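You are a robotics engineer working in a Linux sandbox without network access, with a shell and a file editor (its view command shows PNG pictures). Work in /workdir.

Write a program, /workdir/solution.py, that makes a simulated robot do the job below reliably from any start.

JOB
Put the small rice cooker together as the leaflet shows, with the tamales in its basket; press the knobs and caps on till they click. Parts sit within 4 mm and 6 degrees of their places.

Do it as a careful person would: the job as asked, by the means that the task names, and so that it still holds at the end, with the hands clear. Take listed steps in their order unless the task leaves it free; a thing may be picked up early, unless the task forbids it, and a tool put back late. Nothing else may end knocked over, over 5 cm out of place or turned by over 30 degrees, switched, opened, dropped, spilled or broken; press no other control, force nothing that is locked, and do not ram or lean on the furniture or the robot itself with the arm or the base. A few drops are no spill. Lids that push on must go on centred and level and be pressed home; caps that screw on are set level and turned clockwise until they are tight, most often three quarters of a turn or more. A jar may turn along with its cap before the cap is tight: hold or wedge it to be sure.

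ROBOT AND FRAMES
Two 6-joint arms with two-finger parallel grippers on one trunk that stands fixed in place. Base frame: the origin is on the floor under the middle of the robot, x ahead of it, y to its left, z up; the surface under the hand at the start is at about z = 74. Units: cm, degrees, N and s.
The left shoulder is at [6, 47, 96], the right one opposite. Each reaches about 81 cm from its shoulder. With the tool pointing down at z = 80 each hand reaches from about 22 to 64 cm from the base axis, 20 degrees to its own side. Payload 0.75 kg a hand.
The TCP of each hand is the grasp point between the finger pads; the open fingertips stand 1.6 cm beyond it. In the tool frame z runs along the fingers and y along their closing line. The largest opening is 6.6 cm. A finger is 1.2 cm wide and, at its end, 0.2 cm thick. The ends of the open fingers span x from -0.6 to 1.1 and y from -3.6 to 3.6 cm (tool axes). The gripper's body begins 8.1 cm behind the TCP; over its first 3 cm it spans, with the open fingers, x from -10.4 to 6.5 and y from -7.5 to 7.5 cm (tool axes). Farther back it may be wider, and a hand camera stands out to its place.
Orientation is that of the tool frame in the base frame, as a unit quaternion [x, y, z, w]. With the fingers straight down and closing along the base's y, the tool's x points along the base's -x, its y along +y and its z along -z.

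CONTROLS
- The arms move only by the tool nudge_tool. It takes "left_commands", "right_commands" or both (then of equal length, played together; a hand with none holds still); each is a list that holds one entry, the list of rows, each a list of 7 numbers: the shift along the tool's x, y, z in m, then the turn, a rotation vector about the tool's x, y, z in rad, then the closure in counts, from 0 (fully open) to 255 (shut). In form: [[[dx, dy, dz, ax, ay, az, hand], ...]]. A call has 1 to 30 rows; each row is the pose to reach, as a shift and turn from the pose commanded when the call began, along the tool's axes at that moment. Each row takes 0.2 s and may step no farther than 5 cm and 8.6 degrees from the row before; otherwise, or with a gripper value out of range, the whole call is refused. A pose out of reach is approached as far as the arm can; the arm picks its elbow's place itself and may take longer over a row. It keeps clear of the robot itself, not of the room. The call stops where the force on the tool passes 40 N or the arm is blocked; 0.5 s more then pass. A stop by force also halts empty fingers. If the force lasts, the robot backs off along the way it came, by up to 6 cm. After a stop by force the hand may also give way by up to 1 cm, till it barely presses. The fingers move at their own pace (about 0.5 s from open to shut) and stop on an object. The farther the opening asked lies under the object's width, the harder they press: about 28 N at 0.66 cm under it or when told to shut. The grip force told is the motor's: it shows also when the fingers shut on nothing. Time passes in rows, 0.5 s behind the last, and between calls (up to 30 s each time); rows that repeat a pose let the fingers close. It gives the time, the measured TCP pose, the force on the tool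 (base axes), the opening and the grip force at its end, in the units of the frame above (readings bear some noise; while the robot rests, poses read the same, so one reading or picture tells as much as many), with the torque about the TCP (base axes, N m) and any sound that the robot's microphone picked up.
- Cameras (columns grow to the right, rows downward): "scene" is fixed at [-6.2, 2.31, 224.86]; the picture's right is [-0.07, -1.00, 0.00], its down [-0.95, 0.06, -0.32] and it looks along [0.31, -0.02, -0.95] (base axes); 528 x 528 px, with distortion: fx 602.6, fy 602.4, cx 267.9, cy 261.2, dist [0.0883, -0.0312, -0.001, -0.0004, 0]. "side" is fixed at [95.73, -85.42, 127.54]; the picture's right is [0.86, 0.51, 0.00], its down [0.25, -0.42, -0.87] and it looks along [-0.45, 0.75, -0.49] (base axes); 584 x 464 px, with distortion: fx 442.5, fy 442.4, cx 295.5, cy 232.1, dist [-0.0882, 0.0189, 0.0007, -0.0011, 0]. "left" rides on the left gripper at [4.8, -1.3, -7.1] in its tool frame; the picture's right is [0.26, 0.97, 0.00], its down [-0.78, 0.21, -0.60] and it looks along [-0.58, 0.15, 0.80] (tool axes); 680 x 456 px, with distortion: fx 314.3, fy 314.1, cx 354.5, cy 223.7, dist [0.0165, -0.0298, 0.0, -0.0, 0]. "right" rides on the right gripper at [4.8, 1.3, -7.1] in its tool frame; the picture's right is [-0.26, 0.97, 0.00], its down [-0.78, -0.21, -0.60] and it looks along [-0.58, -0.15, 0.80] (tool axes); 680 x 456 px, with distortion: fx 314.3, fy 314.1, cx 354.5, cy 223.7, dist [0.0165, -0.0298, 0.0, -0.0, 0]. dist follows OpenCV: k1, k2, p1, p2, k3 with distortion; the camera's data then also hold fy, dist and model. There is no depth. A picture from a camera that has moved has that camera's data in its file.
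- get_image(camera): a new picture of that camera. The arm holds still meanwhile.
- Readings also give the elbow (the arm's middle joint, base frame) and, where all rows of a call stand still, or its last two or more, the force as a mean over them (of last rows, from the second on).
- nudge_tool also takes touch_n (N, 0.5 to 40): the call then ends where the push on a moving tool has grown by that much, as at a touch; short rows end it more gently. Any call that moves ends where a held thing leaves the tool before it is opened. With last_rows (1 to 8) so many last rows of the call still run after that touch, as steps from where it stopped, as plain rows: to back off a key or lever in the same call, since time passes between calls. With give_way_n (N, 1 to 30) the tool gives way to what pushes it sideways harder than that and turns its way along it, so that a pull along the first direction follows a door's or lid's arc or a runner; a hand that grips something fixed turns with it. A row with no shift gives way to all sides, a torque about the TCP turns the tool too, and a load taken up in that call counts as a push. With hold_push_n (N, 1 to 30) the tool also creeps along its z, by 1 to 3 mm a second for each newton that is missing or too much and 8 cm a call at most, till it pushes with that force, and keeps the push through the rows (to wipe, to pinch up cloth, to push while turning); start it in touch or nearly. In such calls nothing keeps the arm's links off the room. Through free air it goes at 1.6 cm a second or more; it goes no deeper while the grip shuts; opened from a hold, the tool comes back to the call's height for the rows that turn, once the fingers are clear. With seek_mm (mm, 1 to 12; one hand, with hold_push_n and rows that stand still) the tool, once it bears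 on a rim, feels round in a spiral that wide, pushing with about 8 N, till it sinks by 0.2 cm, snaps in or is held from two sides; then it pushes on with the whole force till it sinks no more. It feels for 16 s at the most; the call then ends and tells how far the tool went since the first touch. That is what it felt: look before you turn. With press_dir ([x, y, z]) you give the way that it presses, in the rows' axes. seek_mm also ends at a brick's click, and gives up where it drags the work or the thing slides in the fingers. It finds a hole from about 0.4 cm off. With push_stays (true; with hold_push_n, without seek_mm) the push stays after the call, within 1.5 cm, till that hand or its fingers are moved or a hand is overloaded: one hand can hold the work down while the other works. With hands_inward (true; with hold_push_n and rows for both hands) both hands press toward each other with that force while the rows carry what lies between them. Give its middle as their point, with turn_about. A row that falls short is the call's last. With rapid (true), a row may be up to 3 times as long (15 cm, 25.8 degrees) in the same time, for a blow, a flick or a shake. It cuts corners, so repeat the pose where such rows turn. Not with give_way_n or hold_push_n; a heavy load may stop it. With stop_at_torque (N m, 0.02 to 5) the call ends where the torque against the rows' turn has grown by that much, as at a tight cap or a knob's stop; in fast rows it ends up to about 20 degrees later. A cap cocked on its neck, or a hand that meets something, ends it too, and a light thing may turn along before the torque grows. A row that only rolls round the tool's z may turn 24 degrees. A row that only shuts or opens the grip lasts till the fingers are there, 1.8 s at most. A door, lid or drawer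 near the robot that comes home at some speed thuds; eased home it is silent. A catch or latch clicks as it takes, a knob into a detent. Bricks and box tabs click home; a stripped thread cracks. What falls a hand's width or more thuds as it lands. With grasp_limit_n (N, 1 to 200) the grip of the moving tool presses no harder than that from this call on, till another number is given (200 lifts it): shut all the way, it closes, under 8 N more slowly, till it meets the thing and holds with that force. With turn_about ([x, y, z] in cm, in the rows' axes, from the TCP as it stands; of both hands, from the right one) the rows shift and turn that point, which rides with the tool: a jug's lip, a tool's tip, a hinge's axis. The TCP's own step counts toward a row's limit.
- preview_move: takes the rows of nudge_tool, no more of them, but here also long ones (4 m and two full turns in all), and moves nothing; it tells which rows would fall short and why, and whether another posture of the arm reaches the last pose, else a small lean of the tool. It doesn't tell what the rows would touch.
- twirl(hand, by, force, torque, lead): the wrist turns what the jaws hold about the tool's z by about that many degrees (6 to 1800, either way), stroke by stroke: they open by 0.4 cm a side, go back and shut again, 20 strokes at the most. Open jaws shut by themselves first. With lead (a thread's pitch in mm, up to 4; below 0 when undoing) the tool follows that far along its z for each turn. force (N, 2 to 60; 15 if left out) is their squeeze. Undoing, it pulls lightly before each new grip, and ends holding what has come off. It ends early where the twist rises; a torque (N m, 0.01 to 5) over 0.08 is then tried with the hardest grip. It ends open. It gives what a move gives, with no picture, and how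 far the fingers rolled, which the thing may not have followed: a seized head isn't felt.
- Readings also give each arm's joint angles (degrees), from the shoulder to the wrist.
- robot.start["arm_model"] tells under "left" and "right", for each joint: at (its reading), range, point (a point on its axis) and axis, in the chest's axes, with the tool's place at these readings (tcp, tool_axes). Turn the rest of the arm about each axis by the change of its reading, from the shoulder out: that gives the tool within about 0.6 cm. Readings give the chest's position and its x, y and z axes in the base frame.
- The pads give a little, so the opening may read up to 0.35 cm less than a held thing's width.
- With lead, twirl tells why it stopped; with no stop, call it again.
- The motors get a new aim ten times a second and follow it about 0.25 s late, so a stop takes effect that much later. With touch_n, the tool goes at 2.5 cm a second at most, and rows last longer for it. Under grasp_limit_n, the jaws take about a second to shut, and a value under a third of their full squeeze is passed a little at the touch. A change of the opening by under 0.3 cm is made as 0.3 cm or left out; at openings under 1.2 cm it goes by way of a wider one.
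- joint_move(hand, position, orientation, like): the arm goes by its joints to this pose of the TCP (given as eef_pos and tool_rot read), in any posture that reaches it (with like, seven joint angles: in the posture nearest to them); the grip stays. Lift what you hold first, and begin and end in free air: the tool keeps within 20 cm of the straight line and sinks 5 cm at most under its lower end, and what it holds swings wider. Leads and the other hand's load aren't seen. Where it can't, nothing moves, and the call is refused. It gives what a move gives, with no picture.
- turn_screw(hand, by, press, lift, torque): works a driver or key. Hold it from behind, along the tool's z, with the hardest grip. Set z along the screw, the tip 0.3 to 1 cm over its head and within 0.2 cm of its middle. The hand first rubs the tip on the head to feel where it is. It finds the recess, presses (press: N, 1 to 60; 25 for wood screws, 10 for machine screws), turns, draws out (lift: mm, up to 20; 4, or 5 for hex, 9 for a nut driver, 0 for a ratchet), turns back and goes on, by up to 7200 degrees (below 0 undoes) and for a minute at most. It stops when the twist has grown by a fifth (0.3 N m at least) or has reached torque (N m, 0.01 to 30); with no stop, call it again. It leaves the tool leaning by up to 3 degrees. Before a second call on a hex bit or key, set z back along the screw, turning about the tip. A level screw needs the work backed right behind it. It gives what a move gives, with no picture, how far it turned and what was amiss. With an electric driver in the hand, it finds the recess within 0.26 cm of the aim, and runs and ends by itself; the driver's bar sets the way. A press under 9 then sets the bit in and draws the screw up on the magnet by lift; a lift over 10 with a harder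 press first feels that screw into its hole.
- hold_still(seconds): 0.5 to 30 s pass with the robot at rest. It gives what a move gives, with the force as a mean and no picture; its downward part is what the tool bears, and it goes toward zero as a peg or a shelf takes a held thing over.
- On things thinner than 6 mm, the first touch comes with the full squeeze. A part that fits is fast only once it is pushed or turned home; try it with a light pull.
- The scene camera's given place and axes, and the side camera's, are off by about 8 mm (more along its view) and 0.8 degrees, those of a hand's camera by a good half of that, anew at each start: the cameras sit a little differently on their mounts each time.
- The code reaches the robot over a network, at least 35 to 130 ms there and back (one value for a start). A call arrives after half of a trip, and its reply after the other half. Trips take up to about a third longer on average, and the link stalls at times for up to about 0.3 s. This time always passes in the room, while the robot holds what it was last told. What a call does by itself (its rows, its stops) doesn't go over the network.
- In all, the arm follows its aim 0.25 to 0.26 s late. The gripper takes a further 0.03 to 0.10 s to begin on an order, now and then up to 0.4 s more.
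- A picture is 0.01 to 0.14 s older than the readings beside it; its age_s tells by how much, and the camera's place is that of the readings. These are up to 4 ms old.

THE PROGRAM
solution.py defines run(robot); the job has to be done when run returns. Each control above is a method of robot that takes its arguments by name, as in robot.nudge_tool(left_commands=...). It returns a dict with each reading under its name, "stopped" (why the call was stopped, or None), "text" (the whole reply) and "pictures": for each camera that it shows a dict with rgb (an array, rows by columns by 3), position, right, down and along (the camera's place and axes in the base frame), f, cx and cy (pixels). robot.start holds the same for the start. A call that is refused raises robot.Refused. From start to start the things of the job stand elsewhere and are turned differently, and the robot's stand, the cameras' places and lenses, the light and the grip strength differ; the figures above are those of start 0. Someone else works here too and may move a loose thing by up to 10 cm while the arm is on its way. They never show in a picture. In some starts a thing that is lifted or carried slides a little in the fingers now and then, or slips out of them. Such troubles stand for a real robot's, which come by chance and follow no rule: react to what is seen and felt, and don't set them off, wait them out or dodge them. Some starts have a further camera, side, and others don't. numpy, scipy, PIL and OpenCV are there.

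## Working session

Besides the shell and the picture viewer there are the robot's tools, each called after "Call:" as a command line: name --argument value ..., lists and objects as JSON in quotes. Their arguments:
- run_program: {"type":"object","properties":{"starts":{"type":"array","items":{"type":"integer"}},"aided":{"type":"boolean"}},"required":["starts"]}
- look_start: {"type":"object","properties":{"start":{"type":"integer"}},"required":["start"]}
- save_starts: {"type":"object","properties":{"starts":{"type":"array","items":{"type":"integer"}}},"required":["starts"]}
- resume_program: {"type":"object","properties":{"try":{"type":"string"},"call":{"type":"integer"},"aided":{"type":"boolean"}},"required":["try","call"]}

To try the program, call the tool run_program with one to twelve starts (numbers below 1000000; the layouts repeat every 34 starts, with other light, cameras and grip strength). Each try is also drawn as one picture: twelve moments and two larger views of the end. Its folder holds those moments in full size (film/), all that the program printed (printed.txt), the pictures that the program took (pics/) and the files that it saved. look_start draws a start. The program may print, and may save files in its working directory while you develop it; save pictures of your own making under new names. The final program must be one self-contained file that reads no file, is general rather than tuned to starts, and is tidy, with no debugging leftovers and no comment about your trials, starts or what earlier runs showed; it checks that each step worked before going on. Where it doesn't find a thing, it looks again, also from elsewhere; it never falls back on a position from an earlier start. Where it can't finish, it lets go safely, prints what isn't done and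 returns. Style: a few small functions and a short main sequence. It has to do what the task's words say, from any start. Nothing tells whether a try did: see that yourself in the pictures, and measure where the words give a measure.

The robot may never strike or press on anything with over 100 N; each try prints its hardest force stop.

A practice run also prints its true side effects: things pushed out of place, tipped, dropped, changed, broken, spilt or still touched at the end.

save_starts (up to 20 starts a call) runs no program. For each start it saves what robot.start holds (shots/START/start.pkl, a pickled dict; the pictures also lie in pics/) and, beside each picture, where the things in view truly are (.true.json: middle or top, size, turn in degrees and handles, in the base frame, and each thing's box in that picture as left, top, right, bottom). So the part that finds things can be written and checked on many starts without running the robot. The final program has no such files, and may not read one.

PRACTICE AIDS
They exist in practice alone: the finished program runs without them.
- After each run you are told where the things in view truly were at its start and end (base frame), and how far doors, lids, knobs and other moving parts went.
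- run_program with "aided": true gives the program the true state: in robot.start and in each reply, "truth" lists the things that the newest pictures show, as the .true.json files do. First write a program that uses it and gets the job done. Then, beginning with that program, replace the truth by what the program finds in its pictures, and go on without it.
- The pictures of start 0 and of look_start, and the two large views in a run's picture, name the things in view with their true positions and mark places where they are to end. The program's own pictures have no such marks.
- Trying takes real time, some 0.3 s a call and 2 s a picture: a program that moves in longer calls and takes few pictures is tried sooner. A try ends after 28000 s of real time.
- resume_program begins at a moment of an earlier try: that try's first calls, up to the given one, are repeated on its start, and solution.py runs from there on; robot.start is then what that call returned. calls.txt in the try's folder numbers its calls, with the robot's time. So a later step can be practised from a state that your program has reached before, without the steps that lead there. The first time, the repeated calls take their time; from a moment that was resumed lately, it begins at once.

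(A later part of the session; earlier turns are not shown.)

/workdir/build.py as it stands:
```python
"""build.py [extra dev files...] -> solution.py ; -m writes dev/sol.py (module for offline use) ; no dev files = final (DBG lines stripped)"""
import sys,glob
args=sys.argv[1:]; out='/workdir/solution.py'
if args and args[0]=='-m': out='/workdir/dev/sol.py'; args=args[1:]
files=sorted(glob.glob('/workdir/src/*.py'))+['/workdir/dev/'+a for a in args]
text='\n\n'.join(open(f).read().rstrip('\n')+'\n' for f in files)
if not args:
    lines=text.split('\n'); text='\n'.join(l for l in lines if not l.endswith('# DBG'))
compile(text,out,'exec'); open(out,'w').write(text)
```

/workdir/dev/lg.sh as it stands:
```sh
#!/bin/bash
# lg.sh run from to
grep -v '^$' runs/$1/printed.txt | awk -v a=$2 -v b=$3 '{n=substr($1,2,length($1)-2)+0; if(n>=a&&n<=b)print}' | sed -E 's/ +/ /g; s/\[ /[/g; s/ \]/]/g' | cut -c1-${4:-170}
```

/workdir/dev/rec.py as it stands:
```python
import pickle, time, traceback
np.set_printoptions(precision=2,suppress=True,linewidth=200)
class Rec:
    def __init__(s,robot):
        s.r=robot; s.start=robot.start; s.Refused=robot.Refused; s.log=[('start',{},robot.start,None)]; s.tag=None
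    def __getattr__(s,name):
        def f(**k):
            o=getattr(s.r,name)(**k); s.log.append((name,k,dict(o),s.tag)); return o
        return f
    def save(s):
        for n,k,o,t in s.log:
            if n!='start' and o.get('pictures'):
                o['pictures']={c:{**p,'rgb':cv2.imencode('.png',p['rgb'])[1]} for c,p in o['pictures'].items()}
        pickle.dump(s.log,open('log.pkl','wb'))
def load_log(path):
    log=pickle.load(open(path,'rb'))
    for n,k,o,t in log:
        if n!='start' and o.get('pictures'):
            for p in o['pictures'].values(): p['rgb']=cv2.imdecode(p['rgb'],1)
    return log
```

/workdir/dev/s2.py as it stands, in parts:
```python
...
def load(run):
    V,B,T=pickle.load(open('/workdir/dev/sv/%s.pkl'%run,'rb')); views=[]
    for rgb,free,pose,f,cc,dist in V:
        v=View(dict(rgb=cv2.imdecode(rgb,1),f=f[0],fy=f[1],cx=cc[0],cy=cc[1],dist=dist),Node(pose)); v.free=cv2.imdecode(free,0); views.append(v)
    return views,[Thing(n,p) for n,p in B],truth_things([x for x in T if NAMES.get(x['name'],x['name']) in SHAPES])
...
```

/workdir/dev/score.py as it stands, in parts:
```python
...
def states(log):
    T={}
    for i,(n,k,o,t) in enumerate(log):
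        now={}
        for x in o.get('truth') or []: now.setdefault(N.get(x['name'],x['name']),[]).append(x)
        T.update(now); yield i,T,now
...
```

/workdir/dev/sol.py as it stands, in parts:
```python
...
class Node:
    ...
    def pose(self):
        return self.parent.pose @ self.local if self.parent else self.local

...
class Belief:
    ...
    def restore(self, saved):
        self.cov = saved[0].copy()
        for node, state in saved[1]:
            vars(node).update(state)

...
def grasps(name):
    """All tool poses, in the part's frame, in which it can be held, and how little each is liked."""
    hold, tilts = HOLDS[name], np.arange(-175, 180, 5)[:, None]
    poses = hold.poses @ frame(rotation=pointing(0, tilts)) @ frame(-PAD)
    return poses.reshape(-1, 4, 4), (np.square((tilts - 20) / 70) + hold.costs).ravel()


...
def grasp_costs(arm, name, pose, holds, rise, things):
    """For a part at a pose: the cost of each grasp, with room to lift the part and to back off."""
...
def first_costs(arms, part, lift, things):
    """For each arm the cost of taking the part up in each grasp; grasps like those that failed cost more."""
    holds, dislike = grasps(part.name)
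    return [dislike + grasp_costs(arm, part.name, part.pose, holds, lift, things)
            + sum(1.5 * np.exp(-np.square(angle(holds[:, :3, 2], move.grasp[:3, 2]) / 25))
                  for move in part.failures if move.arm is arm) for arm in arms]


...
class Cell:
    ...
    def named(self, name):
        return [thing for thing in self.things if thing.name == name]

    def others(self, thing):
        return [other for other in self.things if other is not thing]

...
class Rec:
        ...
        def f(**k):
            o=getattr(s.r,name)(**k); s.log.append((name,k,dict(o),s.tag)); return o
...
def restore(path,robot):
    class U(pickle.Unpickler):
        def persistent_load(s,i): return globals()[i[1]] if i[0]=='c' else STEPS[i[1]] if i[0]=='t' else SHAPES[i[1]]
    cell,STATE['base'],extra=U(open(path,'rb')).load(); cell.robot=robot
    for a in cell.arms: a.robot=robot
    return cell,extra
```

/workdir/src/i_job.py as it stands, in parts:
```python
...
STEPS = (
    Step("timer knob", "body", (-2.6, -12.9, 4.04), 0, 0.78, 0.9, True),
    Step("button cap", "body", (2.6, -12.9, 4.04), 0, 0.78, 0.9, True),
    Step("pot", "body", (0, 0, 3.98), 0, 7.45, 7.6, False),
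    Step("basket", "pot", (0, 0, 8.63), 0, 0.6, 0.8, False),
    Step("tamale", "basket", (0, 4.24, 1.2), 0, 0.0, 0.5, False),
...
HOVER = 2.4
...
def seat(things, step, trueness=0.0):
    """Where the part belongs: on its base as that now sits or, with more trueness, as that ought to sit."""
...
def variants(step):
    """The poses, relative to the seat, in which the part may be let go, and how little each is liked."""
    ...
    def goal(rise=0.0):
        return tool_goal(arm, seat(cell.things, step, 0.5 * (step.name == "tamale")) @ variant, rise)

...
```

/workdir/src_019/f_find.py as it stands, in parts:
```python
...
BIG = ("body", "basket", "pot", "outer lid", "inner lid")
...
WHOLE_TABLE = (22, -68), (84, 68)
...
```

```bash
cd /workdir; cd dev; OMP_NUM_THREADS=1 python score.py 026; cd ..; grep TROUBLE runs/026_*/printed.txt | cut -c1-150; grep -h -v '^\[' runs/026_*/printed.txt | grep -v '^$' | head -20; grep -E 'plan|stand|TROUBLE|search' runs/026_start208/printed.txt | cut -c1-150 | tail -50
```

```text
204  15 par 2.5
205  15 ta1 2.6
207  15 
208  13 ta1 3.5 ta0 2.8
209  15 
210  15 ta1 2.8
211  15 oud 0.0/-3
212  15 
runs/026_start204/printed.txt:[251] TROUBLE the tamale is not where it was
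runs/026_start205/printed.txt:[66] TROUBLE the button cap is not where it was
runs/026_start207/printed.txt:[362] TROUBLE no arm can take the tamale to its place
runs/026_start207/printed.txt:[428] TROUBLE the inner lid is not where it was
runs/026_start207/printed.txt:[451] TROUBLE the inner lid is not where it was
runs/026_start208/printed.txt:[85] TROUBLE the body is not where it was
runs/026_start208/printed.txt:[155] TROUBLE the body is not where it was
runs/026_start208/printed.txt:[544] TROUBLE the inner lid is not where it was
runs/026_start208/printed.txt:[666] TROUBLE no arm can take the drip cup to its place
runs/026_start208/printed.txt:[674] TROUBLE no arm can take the drip cup to its place
runs/026_start208/printed.txt:[680] TROUBLE no arm can take the drip cup to its place
runs/026_start208/printed.txt:[686] TROUBLE no arm can take the drip cup to its place
runs/026_start208/printed.txt:[692] TROUBLE no arm can take the drip cup to its place
runs/026_start208/printed.txt:[698] TROUBLE no arm can take the drip cup to its place
runs/026_start208/printed.txt:[704] TROUBLE no arm can take the drip cup to its place
runs/026_start208/printed.txt:[710] TROUBLE no arm can take the drip cup to its place
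runs/026_start208/printed.txt:[716] TROUBLE no arm can take the drip cup to its place
runs/026_start208/printed.txt:[722] TROUBLE no arm can take the drip cup to its place
runs/026_start208/printed.txt:[728] TROUBLE no arm can take the drip cup to its place
runs/026_start208/printed.txt:[734] TROUBLE no arm can take the drip cup to its place
runs/026_start210/printed.txt:[40] TROUBLE something has been moved
runs/026_start210/printed.txt:[181] TROUBLE the right arm was stopped: stopped in row 7 (right hand): the held thing left the tool; the commanded pose
runs/026_start210/printed.txt:[195] TROUBLE the basket stands otherwise than was thought
The rice cooker is put together.
The rice cooker is put together.
The rice cooker is put together.
Giving up: the drip cup could not be put in its place
Traceback (most recent call last):
  File "solution.py", line 2075, in run
    assemble(cell)
    ~~~~~~~~^^^^^^
  File "solution.py", line 2044, in assemble
    raise Trouble(f"the {steps[0].name} could not be put in its place")
<run_path>.Trouble: the drip cup could not be put in its place
Not done, or not well in place: drip cup, paddle.
The rice cooker is put together.
The rice cooker is put together.
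The rice cooker is put together.
The rice cooker is put together.
[37] stand [57.25  8.77] -91.0 []
[37] plan body left 0.02 (array([57.,  9.]), np.float64(-91.0))  tilt 30.0 lean 0.0 -4.0 -0.2 roll 0.0
[56] plan timer knob right 0.1 True  tilt 40.0 lean 0.0 0.0 0.3 roll 0.0
[85] TROUBLE the body is not where it was
[99] plan timer knob right 0.08 True  tilt 40.0 lean 0.0 0.0 -0.3 roll 0.0
[155] TROUBLE the body is not where it was
[170] plan timer knob right 0.94 True  tilt 35.0 lean 0.0 0.0 -0.1 roll 0.0
[196] plan button cap left 0.0 True  tilt 20.0 lean 0.0 0.0 -0.0 roll 0.0
[236] plan pot left 0.01 True  tilt 25.0 lean 0.0 0.4 -1.4 roll 0.0
[272] plan basket right 1.07 True  tilt 50.0 lean 0.0 0.0 2.3 roll 0.0
[307] plan tamale left 3.42 True  tilt 37.0 lean 0.0 0.4 1.3 roll 14.0
[339] plan tamale left 4.96 True engaged tilt 36.0 lean 7.0 0.2 1.3 roll 7.0
[364] plan tamale left 1.11 True  tilt 20.0 lean 0.0 0.4 -1.0 roll 0.0
[396] plan tamale left 1.16 True  tilt 30.0 lean 0.0 0.4 1.2 roll 0.0
[428] plan tamale left 1.46 True engaged tilt 20.0 lean 0.0 0.4 -1.0 roll 0.0
[449] plan tamale left 3.03 True engaged tilt 25.0 lean 0.0 0.4 2.1 roll 0.0
[471] plan inner lid right 0.59 True  tilt 60.0 lean 0.0 0.0 0.0 roll 0.0
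[510] plan outer lid left 0.26 True  tilt 35.0 lean 0.0 0.0 -0.2 roll 0.0
[544] TROUBLE the inner lid is not where it was
[552] plan float valve left 0.26 True  tilt 30.0 lean 0.0 0.0 0.0 roll 0.0
[574] plan paddle right 0.02 (array([ 58., -43.]), np.float64(0.0))  tilt 30.0 lean 0.0 -19.1 -0.2 roll 0.0
[592] plan vent cap right 1.62 True  tilt 55.0 lean 0.0 0.0 -0.5 roll 0.0
[618] plan lid knob left 0.05 True  tilt 35.0 lean 0.0 0.0 -0.2 roll 0.0
[644] plan paddle holder right 0.01 True  tilt 25.0 lean 0.0 0.0 -0.0 roll 0.0
[666] TROUBLE no arm can take the drip cup to its place
[674] search drip cup 2 0.6
[674] TROUBLE no arm can take the drip cup to its place
[680] search drip cup 2 0.62
[680] TROUBLE no arm can take the drip cup to its place
[686] search drip cup 2 0.64
[686] TROUBLE no arm can take the drip cup to its place
[692] search drip cup 2 0.61
[692] TROUBLE no arm can take the drip cup to its place
[698] search drip cup 2 0.61
[698] TROUBLE no arm can take the drip cup to its place
[704] search drip cup 2 0.62
[704] TROUBLE no arm can take the drip cup to its place
[710] search drip cup 2 0.61
[710] TROUBLE no arm can take the drip cup to its place
[716] search drip cup 2 0.57
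[716] TROUBLE no arm can take the drip cup to its place
[722] search drip cup 2 0.62
[722] TROUBLE no arm can take the drip cup to its place
[728] search drip cup 2 0.63
[728] TROUBLE no arm can take the drip cup to its place
[734] search drip cup 2 0.58
[734] TROUBLE no arm can take the drip cup to its place
[740] search drip cup 2 0.61
```

```bash
cd /workdir; dev/lg.sh 026_start208 37 170 190
```

```text
[37] find drip cup 0.61
[37] find vent cap 0.64
[37] find button cap 0.69
[37] find float valve 0.58
[37] find paddle holder 0.73
[37] find lid knob 0.59
[37] find paddle 0.53
[37] find timer knob 0.69
[37] find tamale 0.71
[37] find paddle socket 0.55
[37] find valve socket 0.61
[37] find tamale 0.7
[37] find tamale 0.71
[37] checkpoint 37 t=61
[37] stand [57.25 8.77] -91.0 []
[37] plan body left 0.02 (array([57., 9.]), np.float64(-91.0)) tilt 30.0 lean 0.0 -4.0 -0.2 roll 0.0
[41] pick body 0.62/0.21 | err [0. 0. 0.] T0 dy0
[43] pick body 0.60/0.39 | err [0. 0. 0.] T0 dy0
[44] grip 1.48 28.4 [0.1 0.06 0.15] [-2.6, 3.8, 5.1]
[45] drag 0.33 [-0.1 -0.31 -0.2] [14.8, -11.4, -4.7] 1.48
[46] drag 0.67 [-0.22 -0.11 -0.21] [14.2, -12.4, -5.3] 1.48
[47] drag 1.0 [-0.07 0. -0.2] [12.8, -11.9, -6.1] 1.52
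[49] checkpoint 49 t=108
[56] rolls [0.69 0.68 0.68 0.67 0.42 0.41 0.42 0.47 0.47 0.47 0.44 0.44 0.44 0.41 0.4 0.4 0.41 0.41 0.41 0.4 0.4 0.39 0.4 0.4 0.41 0.41 0.42 0.42 0.41 0.41 0.41]
[56] inspect body 0.69/0.51 | err [0. 0. 0.] T0 dy0
[56] checkpoint 56 t=117
[56] plan timer knob right 0.1 True tilt 40.0 lean 0.0 0.0 0.3 roll 0.0
[61] pick timer knob 0.57/0.32 | err [0.04 -0.03 -0.07] T0
[63] pick timer knob 0.58/0.19 | err [0.08 -0.04 -0.12] T0
[64] grip 2.56 28.2 [-0.1 -0.04 -0.02] [-2.4, -1.9, 2.7]
[66] held timer knob 0.57/0.13 | err [0.02 0.05 -0.14] T0 hand [-0.03 0. 0.01] [0. 0. -0.]
[70] cooker body 0.52 183
[70] held timer knob 0.50/0.11 | err [-0.1 0.08 -0.05] T1 hand [0. -0. 0.02] [0. 0. -0.]
[70] over timer knob 0.00/0.11 off [0.12 0.27 3.2] t0.2 y0.0 | err [-0.1 0.08 -0.05] T1 z7.2 hand [0. -0. 0.02] [0. 0. -0.]
[72] cooker body 0.51 168
[72] held timer knob 0.57/0.10 | err [-0.05 0.03 -0.01] T1 hand [0.01 0. 0.01] [0. 0.1 -0.]
[72] over timer knob 0.00/0.10 off [-0.01 -0.1 2.25] t0.2 y0.0 | err [-0.05 0.03 -0.01] T1 z6.2 hand [0.01 0. 0.01] [0. 0.1 -0.]
[75] peck [0.1 0.14 0.7] of 0.78 F 3.3 [-4.0, -7.2, 3.3]
[76] peck [0.13 0.18 0.61] of 0.78 F 3.3 [-4.3, -9.0, 8.0]
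[79] peck [0.11 0.14 0.81] of 0.78 F -3.7 [-6.1, -10.9, 4.6]
[82] peck [0.09 0.14 0.72] of 0.78 F 2.0 [-2.2, -4.2, 6.2]
[85] cooker body 0.26 174
[85] TROUBLE the body is not where it was
[90] held timer knob 0.31/0.12 | err [0.19 -0.14 -0.23] T18 hand [0.14 0.01 0.08] [0.1 1.4 -0.]
[99] rolls [0.63 0.63 0.63 0.62 0.4 0.41 0.42 0.42 0.44 0.44 0.4 0.43 0.43 0.39 0.4 0.37 0.4 0.4 0.4 0.39 0.38 0.38 0.39 0.39 0.39 0.37 0.36 0.37 0.38 0.39 0.38]
[99] inspect body 0.70/0.51 | err [0. 0. 0.] T0 dy0
[99] checkpoint 99 t=202
[99] plan timer knob right 0.08 True tilt 40.0 lean 0.0 0.0 -0.3 roll 0.0
[104] pick timer knob 0.61/0.31 | err [-0.01 -0.23 0.11] T0
[106] pick timer knob 0.53/0.06 | err [0.01 -0.15 0.02] T0
[107] grip 2.56 28.3 [0.03 0.02 -0.08] [-1.8, -1.0, 5.0]
[109] held timer knob 0.54/0.08 | err [-0.02 -0.04 0.03] T0 hand [0. 0.01 0.02] [0. -0. -0.]
[112] cooker body 0.51 188
[112] held timer knob 0.55/0.11 | err [0.07 -0.01 0.02] T0 hand [0. 0.01 0.04] [-0. 0.2 0.]
[112] over timer knob 0.00/0.11 off [0.18 0.06 3.29] t0.3 y0.0 | err [0.07 -0.01 0.02] T0 z7.2 hand [0. 0.01 0.04] [-0. 0.2 0.]
[114] cooker body 0.48 168
[114] held timer knob 0.55/0.19 | err [0.06 -0.07 -0.03] T1 hand [0. 0.01 0.04] [-0. 0.1 0.]
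[114] over timer knob 0.00/0.19 off [-0.02 -0.11 1.84] t0.4 y0.0 | err [0.06 -0.07 -0.03] T1 z5.8 hand [0. 0.01 0.04] [-0. 0.1 0.]
[117] peck [0.02 0.21 0.78] of 0.78 F 2.6 [-0.7, -1.7, 6.4]
[120] peck [0.08 0.15 0.75] of 0.78 F 3.2 [0.1, -1.7, 7.2]
[123] peck [0.04 0.03 0.71] of 0.78 F -3.5 [-4.3, -5.3, 7.2]
[126] cooker body 0.48 175
[126] held timer knob 0.46/0.07 | err [-0.19 0.07 -0.06] T11 hand [-0.11 -0. 0.17] [-0.1 9.2 0.3]
[126] over timer knob 0.00/0.07 off [-0.15 0.15 3.42] t9.2 y0.0 | err [-0.19 0.07 -0.06] T11 z7.1 hand [-0.11 -0. 0.17] [-0.1 9.2 0.3]
[128] cooker body 0.49 172
[128] held timer knob 0.56/0.04 | err [-0.12 0.09 -0.04] T2 hand [-0.1 -0.01 0.13] [-0.5 10. 0.7]
[128] over timer knob 0.00/0.04 off [0.1 -0.15 2.03] t1.0 y0.0 | err [-0.12 0.09 -0.04] T2 z6.0 hand [-0.1 -0.01 0.13] [-0.5 10. 0.7]
[131] peck [0.05 0.14 0.8] of 0.78 F 4.0 [-2.0, -4.2, 8.4]
[134] peck [0.02 0.1 0.81] of 0.78 F -4.6 [-5.1, -8.6, 6.7]
[137] peck [0.04 0.08 0.9] of 0.78 F 2.0 [-3.5, -6.0, 8.4]
[140] cooker body 0.33 155
[140] held timer knob 0.51/0.03 | err [0.09 -0.24 -0.06] T4 hand [-0.1 -0. 0.08] [-0.4 11.8 0.6]
[140] over timer knob 0.00/0.03 off [0.28 -0.08 3.01] t2.1 y0.0 | err [0.09 -0.24 -0.06] T4 z6.9 hand [-0.1 -0. 0.08] [-0.4 11.8 0.6]
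[142] cooker body 0.31 158
[142] held timer knob 0.52/0.03 | err [0.12 -0.33 -0.15] T1 hand [-0.08 0. 0.07] [-0.4 12.8 0.7]
[142] over timer knob 0.00/0.03 off [-0.13 -0.07 2.42] t0.5 y0.0 | err [0.12 -0.33 -0.15] T1 z6.4 hand [-0.08 0. 0.07] [-0.4 12.8 0.7]
[145] peck [0.17 0.23 0.85] of 0.78 F 1.7 [-3.0, -6.0, 7.2]
[148] peck [0.1 0.12 0.87] of 0.78 F 4.8 [-1.6, -3.7, 7.7]
[149] peck [0.17 0.2 0.84] of 0.78 F 4.8 [-0.6, -3.1, 12.0]
[152] peck [0.08 0.14 0.79] of 0.78 F 4.9 [-3.0, -4.4, 8.7]
[155] cooker body 0.3 116
[155] TROUBLE the body is not where it was
[161] held timer knob 0.55/0.14 | err [0.11 -0.14 0.] T9 hand [-0.15 0. 0.04] [-0.4 15.7 0.7]
[170] rolls [0.64 0.63 0.63 0.43 0.42 0.42 0.42 0.39 0.41 0.44 0.44 0.44 0.39 0.42 0.43 0.39 0.38 0.38 0.39 0.4 0.4 0.39 0.37 0.37 0.39 0.39 0.39 0.39 0.37 0.38 0.4 0.37 0.37]
[170] inspect body 0.70/0.51 | err [0. 0. 0.] T0 dy0
[170] checkpoint 170 t=331
[170] plan timer knob right 0.94 True tilt 35.0 lean 0.0 0.0 -0.1 roll 0.0
```

View /workdir/runs/026_start208/film.png

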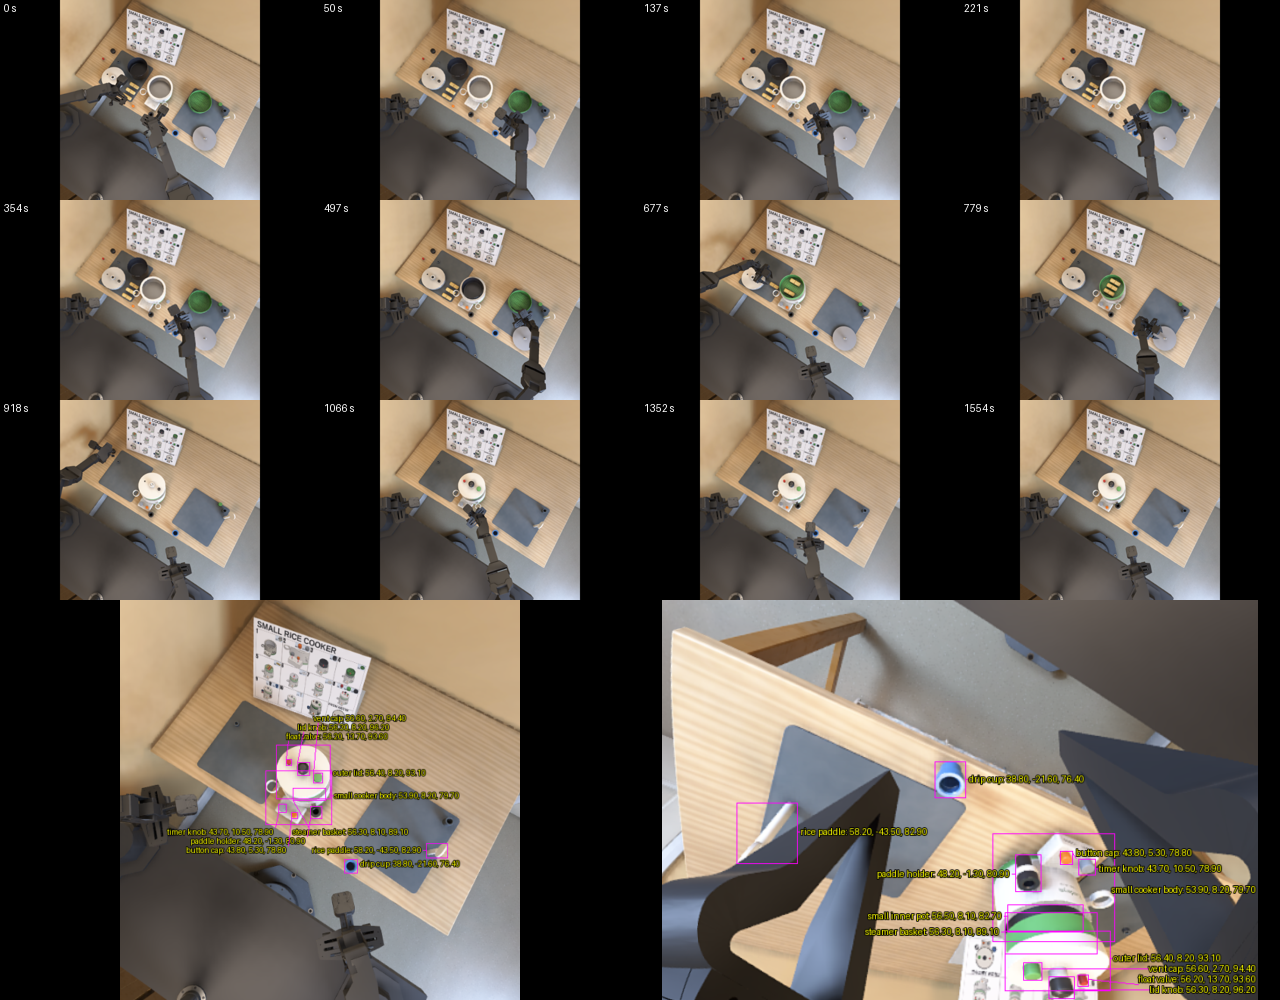

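```bash
cd /workdir; ls runs/026_start208 | grep ck_ | tr '\n' ' '; python build.py -m rec.py dbg.py; cd dev; cat > q2.py <<'E'
import sys,pickle,numpy as np
from score import *
log=pickle.load(open('/workdir/runs/%s/log.pkl'%sys.argv[1],'rb')); a,b=int(sys.argv[2]),int(sys.argv[3]); names=sys.argv[4].split(',')
for i,T,now in states(log):
    if a<=i<=b:
        n,k,o,t=log[i]
        print(i,n[:5],' '.join('%s %s y%d T%d'%(m[:3],np.round(now[m][0]['centre'],2),now[m][0]['yaw'],now[m][0]['tilt']) for m in names if m in now))
E
python q2.py 026_start208 68 156 "body,timer knob"
```

```text
ck_170.pkl ck_196.pkl ck_236.pkl ck_272.pkl ck_307.pkl ck_339.pkl ck_364.pkl ck_37.pkl ck_396.pkl ck_428.pkl ck_449.pkl ck_471.pkl ck_49.pkl ck_510.pkl ck_552.pkl ck_56.pkl ck_574.pkl ck_592.pkl ck_618.pkl ck_644.pkl ck_666.pkl ck_674.pkl ck_680.pkl ck_686.pkl ck_692.pkl ck_698.pkl ck_704.pkl ck_710.pkl ck_716.pkl ck_722.pkl ck_728.pkl ck_734.pkl ck_740.pkl ck_99.pkl 68 nudge bod [54.3  8.6 79.7] y-93 T0 tim [44.1 11.5 85.4] y-25 T1
69 nudge bod [54.3  8.6 79.7] y-93 T0 tim [44.4 11.3 82.1] y-25 T1
70 get_i bod [54.3  8.6 79.7] y-93 T0 tim [44.4 11.3 82.1] y-25 T1
71 nudge bod [54.3  8.6 79.7] y-93 T0 tim [44.1 11.5 81.1] y-26 T1
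72 get_i bod [54.3  8.6 79.7] y-93 T0 tim [44.1 11.5 81.1] y-26 T1
73 nudge bod [54.3  8.6 79.7] y-93 T0 tim [44.2 11.5 80.5] y-26 T0
74 nudge bod [54.3  8.6 79.7] y-93 T0 tim [44.2 11.4 80.1] y-25 T1
75 nudge bod [54.3  8.6 79.7] y-93 T0 tim [44.3 11.6 79.6] y-26 T4
76 nudge bod [54.3  8.6 79.7] y-93 T0 tim [44.3 11.6 79.5] y-26 T9
77 nudge bod [54.1  8.4 79.7] y-91 T0 tim [44.1 11.1 79.5] y-27 T10
78 nudge bod [54.1  8.4 79.7] y-91 T0 tim [44.1 11.4 80.1] y-26 T9
79 nudge bod [54.1  8.4 79.7] y-91 T0 tim [44.3 11.6 79.7] y-26 T8
80 nudge bod [54.1  8.4 79.7] y-91 T0 tim [44.2 11.3 80.3] y-27 T9
81 nudge bod [54.1  8.4 79.7] y-91 T0 tim [44.3 11.5 80. ] y-26 T9
82 nudge bod [54.1  8.4 79.7] y-91 T0 tim [44.4 11.6 79.7] y-27 T16
83 nudge bod [54.1  8.3 79.7] y-91 T0 tim [44.1 11.1 79.8] y-28 T19
84 nudge bod [54.1  8.3 79.7] y-91 T0 tim [43.9 11.7 82.5] y-27 T18
85 get_i bod [54.1  8.3 79.7] y-91 T0 tim [43.9 11.7 82.5] y-27 T18
86 nudge bod [54.1  8.3 79.7] y-91 T0 tim [43.9 11.8 82.6] y-27 T18
87 nudge bod [54.1  8.3 79.7] y-91 T0 tim [43.9 11.8 82.7] y-27 T18
88 nudge bod [54.1  8.3 79.7] y-91 T0 tim [ 41.3   7.6 100.5] y-27 T18
89 nudge bod [54.1  8.3 79.7] y-91 T0 tim [ 41.4 -13.1  77.6] y65 T18
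90 get_i bod [54.1  8.3 79.7] y-91 T0 tim [ 41.4 -13.1  77.6] y65 T18
91 nudge bod [54.1  8.3 79.7] y-91 T0 tim [ 41.5 -12.8  76.2] y65 T16
92 nudge bod [54.1  8.3 79.7] y-91 T0 tim [ 41.3 -12.9  75.3] y65 T16
93 nudge bod [54.1  8.3 79.7] y-91 T0 tim [ 41.8 -12.9  74.9] y67 T0
94 nudge bod [54.1  8.3 79.7] y-91 T0 tim [ 41.8 -12.9  74.9] y67 T0
95 nudge bod [54.1  8.3 79.7] y-91 T0 tim [ 41.8 -12.9  74.9] y67 T0
96 nudge bod [54.1  8.3 79.7] y-91 T0 tim [ 41.8 -12.9  74.9] y67 T0
97 nudge bod [54.1  8.3 79.7] y-91 T0 tim [ 41.8 -12.9  74.9] y67 T0
98 get_i bod [54.1  8.3 79.7] y-91 T0 tim [ 41.8 -12.9  74.9] y67 T0
99 get_i bod [54.1  8.3 79.7] y-91 T0 tim [ 41.8 -12.9  74.9] y67 T0
100 nudge bod [54.1  8.3 79.7] y-91 T0 tim [ 41.8 -12.9  74.9] y67 T0
101 nudge bod [54.1  8.3 79.7] y-91 T0 tim [ 41.8 -12.9  74.9] y67 T0
102 nudge bod [54.1  8.3 79.7] y-91 T0 tim [ 41.8 -12.9  74.9] y67 T0
103 get_i bod [54.1  8.3 79.7] y-91 T0 tim [ 41.8 -12.9  74.9] y67 T0
104 get_i bod [54.1  8.3 79.7] y-91 T0 tim [ 41.8 -12.9  74.9] y67 T0
105 nudge bod [54.1  8.3 79.7] y-91 T0 tim [ 41.8 -12.9  74.9] y67 T0
106 get_i bod [54.1  8.3 79.7] y-91 T0 tim [ 41.8 -12.9  74.9] y67 T0
107 nudge bod [54.1  8.3 79.7] y-91 T0 tim [ 41.8 -12.9  74.9] y67 T0
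108 nudge bod [54.1  8.3 79.7] y-91 T0 tim [ 41.7 -13.   76.8] y67 T0
109 get_i bod [54.1  8.3 79.7] y-91 T0 tim [ 41.7 -13.   76.8] y67 T0
110 nudge bod [54.1  8.3 79.7] y-91 T0 tim [ 41.8 -13.   95. ] y67 T0
111 nudge bod [54.1  8.3 79.7] y-91 T0 tim [44.  10.8 82.1] y157 T0
112 get_i bod [54.1  8.3 79.7] y-91 T0 tim [44.  10.8 82.1] y157 T0
113 nudge bod [54.1  8.3 79.7] y-91 T0 tim [43.9 11.  80.7] y157 T1
114 get_i bod [54.1  8.3 79.7] y-91 T0 tim [43.9 11.  80.7] y157 T1
115 nudge bod [54.1  8.3 79.7] y-91 T0 tim [44.1 11.  80.6] y157 T0
116 nudge bod [54.1  8.3 79.7] y-91 T0 tim [44.  11.  80.1] y157 T0
117 nudge bod [54.1  8.3 79.7] y-91 T0 tim [44.  11.2 79.7] y157 T4
118 nudge bod [54.1  8.3 79.7] y-91 T0 tim [44.  10.6 79.9] y156 T6
119 nudge bod [54.1  8.3 79.7] y-91 T0 tim [44.  11.1 80.3] y157 T5
120 nudge bod [54.1  8.3 79.7] y-91 T0 tim [44.1 11.1 79.6] y156 T8
121 nudge bod [54.1  8.3 79.7] y-91 T0 tim [44.  10.8 79.8] y156 T10
122 nudge bod [54.1  8.3 79.7] y-91 T0 tim [44.1 10.9 80. ] y156 T9
123 nudge bod [54.1  8.3 79.7] y-91 T0 tim [44.1 11.  79.6] y156 T10
124 nudge bod [54.1  8.3 79.7] y-90 T0 tim [43.8 11.  80. ] y156 T11
125 nudge bod [54.1  8.3 79.7] y-90 T0 tim [44.1 11.  82.3] y156 T11
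126 get_i bod [54.1  8.3 79.7] y-90 T0 tim [44.1 11.  82.3] y156 T11
127 nudge bod [54.1  8.3 79.7] y-90 T0 tim [43.7 10.7 80.9] y157 T2
128 get_i bod [54.1  8.3 79.7] y-90 T0 tim [43.7 10.7 80.9] y157 T2
129 nudge bod [54.1  8.3 79.7] y-90 T0 tim [43.9 10.7 80.7] y157 T1
130 nudge bod [54.1  8.3 79.7] y-90 T0 tim [43.9 10.9 80.2] y157 T1
131 nudge bod [54.1  8.3 79.7] y-90 T0 tim [43.9 11.  79.7] y157 T2
132 nudge bod [54.   8.2 79.7] y-90 T0 tim [43.8 10.6 79.7] y156 T3
133 nudge bod [54.   8.2 79.7] y-90 T0 tim [43.9 10.6 79.8] y157 T3
134 nudge bod [54.   8.2 79.7] y-90 T0 tim [44.  10.8 79.7] y157 T3
135 nudge bod [54.   8.2 79.7] y-90 T0 tim [43.9 10.8 80.2] y157 T4
136 nudge bod [54.   8.2 79.7] y-90 T0 tim [44.2 11.  80.6] y156 T3
137 nudge bod [54.   8.2 79.7] y-90 T0 tim [44.  11.  79.8] y156 T3
138 nudge bod [54.   8.1 79.7] y-89 T0 tim [43.7 10.5 79.6] y156 T5
139 nudge bod [53.9  8.1 79.7] y-89 T0 tim [43.9 10.6 81.9] y157 T4
140 get_i bod [53.9  8.1 79.7] y-89 T0 tim [43.9 10.6 81.9] y157 T4
141 nudge bod [53.9  8.1 79.7] y-89 T0 tim [44.  11.  81.4] y157 T1
142 get_i bod [53.9  8.1 79.7] y-89 T0 tim [44.  11.  81.4] y157 T1
143 nudge bod [53.9  8.1 79.7] y-89 T0 tim [44.  10.9 80.5] y157 T1
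144 nudge bod [53.9  8.1 79.7] y-89 T0 tim [43.8 10.9 79.9] y157 T1
145 nudge bod [53.9  8.1 79.7] y-89 T0 tim [44.1 11.1 79.8] y157 T0
146 nudge bod [53.9  8.1 79.7] y-89 T0 tim [43.9 10.6 79.8] y157 T2
147 nudge bod [53.9  8.1 79.7] y-89 T0 tim [44.3 10.8 80.3] y157 T1
148 nudge bod [53.9  8.1 79.7] y-89 T0 tim [44.2 11.  79.8] y157 T1
149 nudge bod [53.9  8.1 79.7] y-89 T0 tim [44.3 11.1 79.8] y157 T5
150 nudge bod [53.9  8.1 79.7] y-89 T0 tim [43.8 10.6 79.6] y156 T7
151 nudge bod [53.9  8.1 79.7] y-89 T0 tim [44.  11.1 79.9] y156 T7
152 nudge bod [53.9  8.1 79.7] y-89 T0 tim [44.1 11.2 79.7] y156 T8
153 nudge bod [53.9  8.1 79.7] y-89 T0 tim [43.9 10.7 79.7] y156 T9
154 nudge bod [53.9  8.1 79.7] y-89 T0 tim [44.1 10.9 82.1] y156 T9
155 get_i bod [53.9  8.1 79.7] y-89 T0 tim [44.1 10.9 82.1] y156 T8
156 nudge bod [53.9  8.1 79.7] y-89 T0 tim [44.2 11.  82.2] y156 T8
```

```bash
cd /workdir/dev; cat > q3.py <<'E'
import sys,time; from sol import *
cell,_=restore('/workdir/runs/026_start208/ck_666.pkl',None)
step=[s for s in STEPS if s.name=='drip cup'][0]; part=cell.named('drip cup')[0]
print(cell.bounds, part.pose[:3,3], [(t.name,t.pose[:3,3].round(1)) for t in cell.things if t.parent is None])
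things=cell.others(part); first=first_costs(cell.arms,part,2,things); print('first',[f.min() for f in first])
holds,dislike=grasps(part.name); goal=seat(cell.things,step)
last=[dislike+np.min([e+grasp_costs(a,part.name,goal@p,holds,step.clear+HOVER,things) for p,e in variants(step)[::3]],0) for a in cell.arms]; print('last',[f.min() for f in last])
rests=cell.rests(part); print(len(rests)); seen=set()
for r in rests:
    k=tuple(r[:2,3].round(1))
    if k in seen: continue
    seen.add(k); print(k,[ (dislike+grasp_costs(a,part.name,r,holds,2,things)).min().round(1) for a in cell.arms],end='; ')
E
OMP_NUM_THREADS=1 python q3.py | sed 's/np.float64//g'
```

```text
[[ 37.23 -49.44]
 [ 72.    57.27]] [ 39.   -21.51  73.84] [('leaflet', array([81. , 26.4, 74.2])), ('body', array([56.7,  8.1, 73.9])), ('drip cup', array([ 39. , -21.5,  73.8])), ('paddle', array([ 58.4, -43.4,  74.2])), ('paddle socket', array([ 71.7, -43.8,  74.3])), ('valve socket', array([63.4, 45.8, 74.2]))]
first [(inf), (0.0)]
last [(0.0), (inf)]
300
((47.3), (-19.3)) [(inf), (0.0)]; ((49.8), (-19.3)) [(inf), (0.0)]; ((47.3), (-21.8)) [(inf), (0.0)]; ((44.8), (23.2)) [(0.0), (inf)]; ((52.3), (-19.3)) [(inf), (0.0)]; ((49.8), (-21.8)) [(inf), (0.0)]; ((47.3), (-24.3)) [(inf), (0.0)]; ((44.8), (25.7)) [(0.0), (inf)]; ((62.3), (-4.3)) [(inf), (0.2)]; ((54.8), (-19.3)) [(inf), (0.0)]; ((52.3), (-21.8)) [(inf), (0.0)]; ((47.3), (25.7)) [(0.0), (inf)]; ((49.8), (-24.3)) [(inf), (0.0)]; ((52.3), (23.2)) [(0.0), (inf)]; ((54.8), (-21.8)) [(inf), (0.0)]; ((47.3), (-26.8)) [(inf), (0.0)]; ((49.8), (25.7)) [(0.0), (inf)]; ((44.8), (28.2)) [(0.0), (inf)]; ((52.3), (-24.3)) [(inf), (0.0)]; ((64.8), (-4.3)) [(inf), (0.3)]; ((54.8), (23.2)) [(0.0), (inf)]; ((64.8), (-6.8)) [(inf), (0.2)]; ((49.8), (-26.8)) [(inf), (0.0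)]; ((47.3), (28.2)) [(0.0), (inf)]; ((52.3), (25.7)) [(0.0), (inf)]; ((57.3), (-21.8)) [(inf), (0.0)]; ((54.8), (-24.3)) [(inf), (0.0)]; ((47.3), (-29.3)) [(inf), (0.0)]; ((49.8), (28.2)) [(0.0), (inf)]; ((52.3), (-26.8)) [(inf), (0.0)]; ((57.3), (23.2)) [(0.0), (inf)]; ((44.8), (30.7)) [(0.0), (inf)]; ((67.3), (-1.8)) [(inf), (inf)]; ((54.8), (25.7)) [(0.0), (inf)]; ((67.3), (-4.3)) [(inf), (1.4)]; ((49.8), (-29.3)) [(inf), (0.0)]; ((57.3), (-24.3)) [(inf), (0.0)]; ((47.3), (30.7)) [(0.0), (inf)]; ((67.3), (-6.8)) [(inf), (0.5)]; ((52.3), (28.2)) [(0.0), (inf)]; ((59.8), (-21.8)) [(inf), (0.0)]; ((54.8), (-26.8)) [(inf), (0.0)]; ((67.3), (-9.3)) [(inf), (0.2)]; ((57.3), (25.7)) [(0.0), (inf)]; ((49.8), (30.7)) [(0.0), (inf)]; ((52.3), (-29.3)) [(inf), (0.0)]; ((47.3), (-31.8)) [(inf), (0.0)]; ((67.3), (-11.8)) [(inf), (0.1)]; ((54.8), (28.2)) [(0.0), (inf)]; ((44.8), (33.2)) [(0.0), (inf)]; 
```

```bash
cd /workdir/dev; sed -n '/^def find_mats/,/^def /p' ../src/f_find.py; grep -n "WHOLE_TABLE =" ../src/*; sed -n '/^def table_grid/,/^def /p' ../src/f_find.py; cat > q4.py <<'E'
import sys,glob,re; from sol import *
ims=[]
for run in sorted(glob.glob('/workdir/runs/026_*')):
    c=min(int(re.findall(r'ck_(\d+)',f)[0]) for f in glob.glob(run+'/ck_*'))
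    cell,_=restore(run+'/ck_%d.pkl'%c,None)
    im=np.dstack([cell.mats.astype(np.uint8)*110+100]*3); im=cv2.resize(im,None,fx=3,fy=3,interpolation=cv2.INTER_NEAREST)
    P=lambda p:tuple(np.int32((np.array(p[:2])-WHOLE_TABLE[0])*3))
    for t in cell.things: cv2.circle(im,P(t.pose[:3,3]),int(3*(9 if t.name in BIG else 2)),(0,0,255),1)
    cv2.rectangle(im,P(cell.bounds[0]),P(cell.bounds[1]),(0,255,0),1); ims.append(im)
cv2.imwrite('/workdir/v/m.png',np.hstack(ims))
E
OMP_NUM_THREADS=1 python q4.py
```

```text
def find_mats(views, things):
    """A map, in cm, of where no bare wood is; what the things hide is taken to be like its surroundings."""
    masks = [view.without([apply(t.pose, hull) for t in things for hull in t.shape.hulls()], 2) for view in views]
    maps = colour_maps(views, masks, "table", table_grid(1), [0])
    maps /= maps[..., 1:] + 0.005
    maps = cv2.GaussianBlur(maps, (0, 0), 0.7) + 0.05 * cv2.GaussianBlur(maps, (0, 0), 5)
    return maps[..., 0] < 0.35 * maps[..., 1]
../src/f_find.py:30:WHOLE_TABLE = (22, -68), (84, 68)
```

View /workdir/v/m.png

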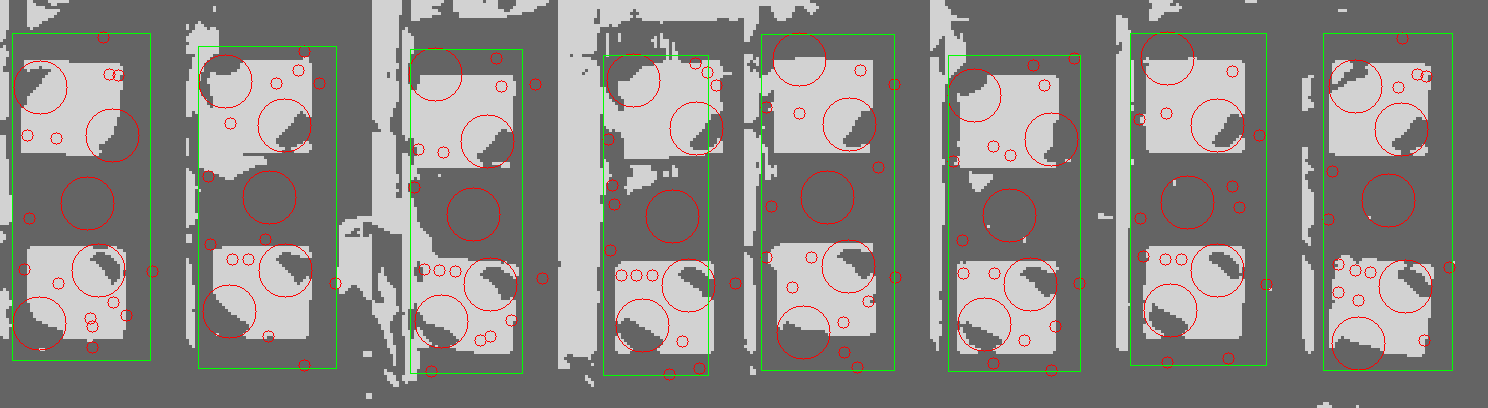

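```bash
cd /workdir; python - <<'E'
import glob,json
seen={}
for f in sorted(glob.glob('shots/*/pics/*.true.json')):
    d=json.load(open(f)); d=d if isinstance(d,list) else d.get('things',d)
    for x in d:
        if 'mat' in x['name']: seen[(f.split('/')[1],x['name'])]=x
for k,x in list(seen.items())[:70]: print(k,x.get('centre'),x.get('size'),x.get('yaw'))
E
sed -n 1,75p src/f_find.py
```

```text
# ---------------------------------------------------------------- finding things

# mean and deviation of lightness, redness and blueness (see View.colours)
WHITE = (0.40, -0.17, 0.23), (0.22, 0.10, 0.10)
GREY = (0.17, -0.16, 0.26), (0.20, 0.09, 0.10)
BLACK = (-1.15, -0.13, 0.28), (0.40, 0.15, 0.20)
GREEN = (-0.45, -0.60, -0.32), (0.45, 0.18, 0.18)
BLUE = (-0.20, -0.50, 0.62), (0.45, 0.17, 0.20)
RED = (-0.60, 0.85, 0.00), (0.45, 0.35, 0.25)
ORANGE = (-0.30, 0.45, -0.55), (0.40, 0.20, 0.25)
MAIZE = (0.08, -0.02, -0.17), (0.32, 0.07, 0.08)
BARE = (-0.10, 0.00, -0.05), (0.60, 0.12, 0.15)

# Half length and half width from above, height, and the least turn after which it looks the same (0: round).
Kind = namedtuple("Kind", "colour length width height period")
KINDS = {
    "body": Kind(WHITE, 9.2, 9.2, 11.5, 360), "basket": Kind(GREEN, 8.3, 8.3, 5.0, 180),
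    "pot": Kind(BLACK, 7.5, 7.5, 9.4, 0), "outer lid": Kind(WHITE, 8.9, 8.9, 2.4, 360),
    "inner lid": Kind(GREY, 8.4, 8.4, 1.0, 0), "drip cup": Kind(BLUE, 2.3, 2.3, 4.8, 0),
    "vent cap": Kind(GREEN, 1.45, 1.45, 1.7, 0), "button cap": Kind(ORANGE, 1.05, 1.05, 1.6, 0),
    "float valve": Kind(RED, 0.8, 0.8, 2.7, 0), "paddle holder": Kind(BLACK, 2.0, 2.0, 6.1, 0),
    "lid knob": Kind(BLACK, 1.9, 1.9, 2.2, 0), "paddle": Kind(GREY, 0.9, 0.9, 17.0, 180),
    "timer knob": Kind(GREY, 1.35, 1.35, 1.8, 0), "tamale": Kind(MAIZE, 3.9, 1.3, 2.2, 180),
    "leaflet": Kind(WHITE, 21, 21, 30, 360),
    "paddle socket": Kind(BLACK, 0.9, 0.9, 3.45, 0), "valve socket": Kind(BLACK, 0.5, 0.5, 1.0, 0),
}
BIG = ("body", "basket", "pot", "outer lid", "inner lid")
TOP_HEAVY = ("paddle", "float valve")
FIXTURES = ("leaflet", "paddle socket", "valve socket")
WHOLE_TABLE = (22, -68), (84, 68)

# A way to rest on the table: the pose over the middle of its footprint, that footprint at some heights,
# the turns that have to be tried, and how likely it is.
Stance = namedtuple("Stance", "pose length width heights yaws odds")


def stances(name):
    kind = KINDS[name]
    if name == "leaflet":
        return [Stance(frame(rotation=turn(EY, 28.6)), 0, 0, [10], np.arange(-15, 16, 5), 1.0)]
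    heights = np.arange(kind.height - 0.2, 1.5, -3.5) if name.startswith("paddle") else [kind.height - 0.2]
    yaws = np.arange(0, kind.period + 1e-3, 4 if name in BIG else 12)
    standing = Stance(np.eye(4), kind.length, kind.width, heights, yaws, 1.0)
    on_side = frame((-kind.height / 2, 0, kind.width), turn(EY, 90) @ turn(EZ, 90))
    lying = Stance(on_side, kind.height / 2, kind.width, [1.5 * kind.width], np.arange(0, 360, 15), 0.9)
    return [standing] if name in (*BIG, *FIXTURES, "tamale") else [standing, lying]


def oblong(stance):
    return stance.length > stance.width + 1


def likeness(colours, name):
    mean, deviation = np.float32(KINDS[name].colour if name in KINDS else BARE)
    return np.exp(-0.5 * np.square((colours - mean) / deviation).sum(-1))


def colour_maps(views, masks, name, grid, heights):
    """For each place of the grid: how much the views see the thing's colour at these heights, and how much they see."""
    sums = 0.0
    for view, mask in zip(views, masks):
        layers = np.float32(np.dstack([mask * likeness(view.colours, name), mask]))
        sharpness = np.minimum(view.focal[0] / np.linalg.norm(grid - view.pose[:3, 3], axis=2) / 8, 1) ** 2
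        for height in heights:
            pixels = view.project(grid + height * EZ)
            sums += sample(layers, pixels) * (sharpness * view.shows(pixels) / len(heights) / len(views))[..., None]
    return np.float32(sums)


def contrast(maps, stance, yaw, cell, wall):
    """How much more of the colour lies on the footprint than just round it, wherever it is laid."""
    reach = int((max(stance.length, stance.width) + 1.5) / cell)
    x, y = (np.dstack(np.mgrid[-reach:reach + 1, -reach:reach + 1][::-1] * cell) @ turn(EZ, yaw)[:2, :2]).transpose(2, 0, 1)
    outside = np.hypot((np.abs(x) - abs(stance.length - stance.width)).clip(0), y) - stance.width
    inner, outer = (cv2.filter2D(maps, -1, np.float32(zone / zone.sum()))
```

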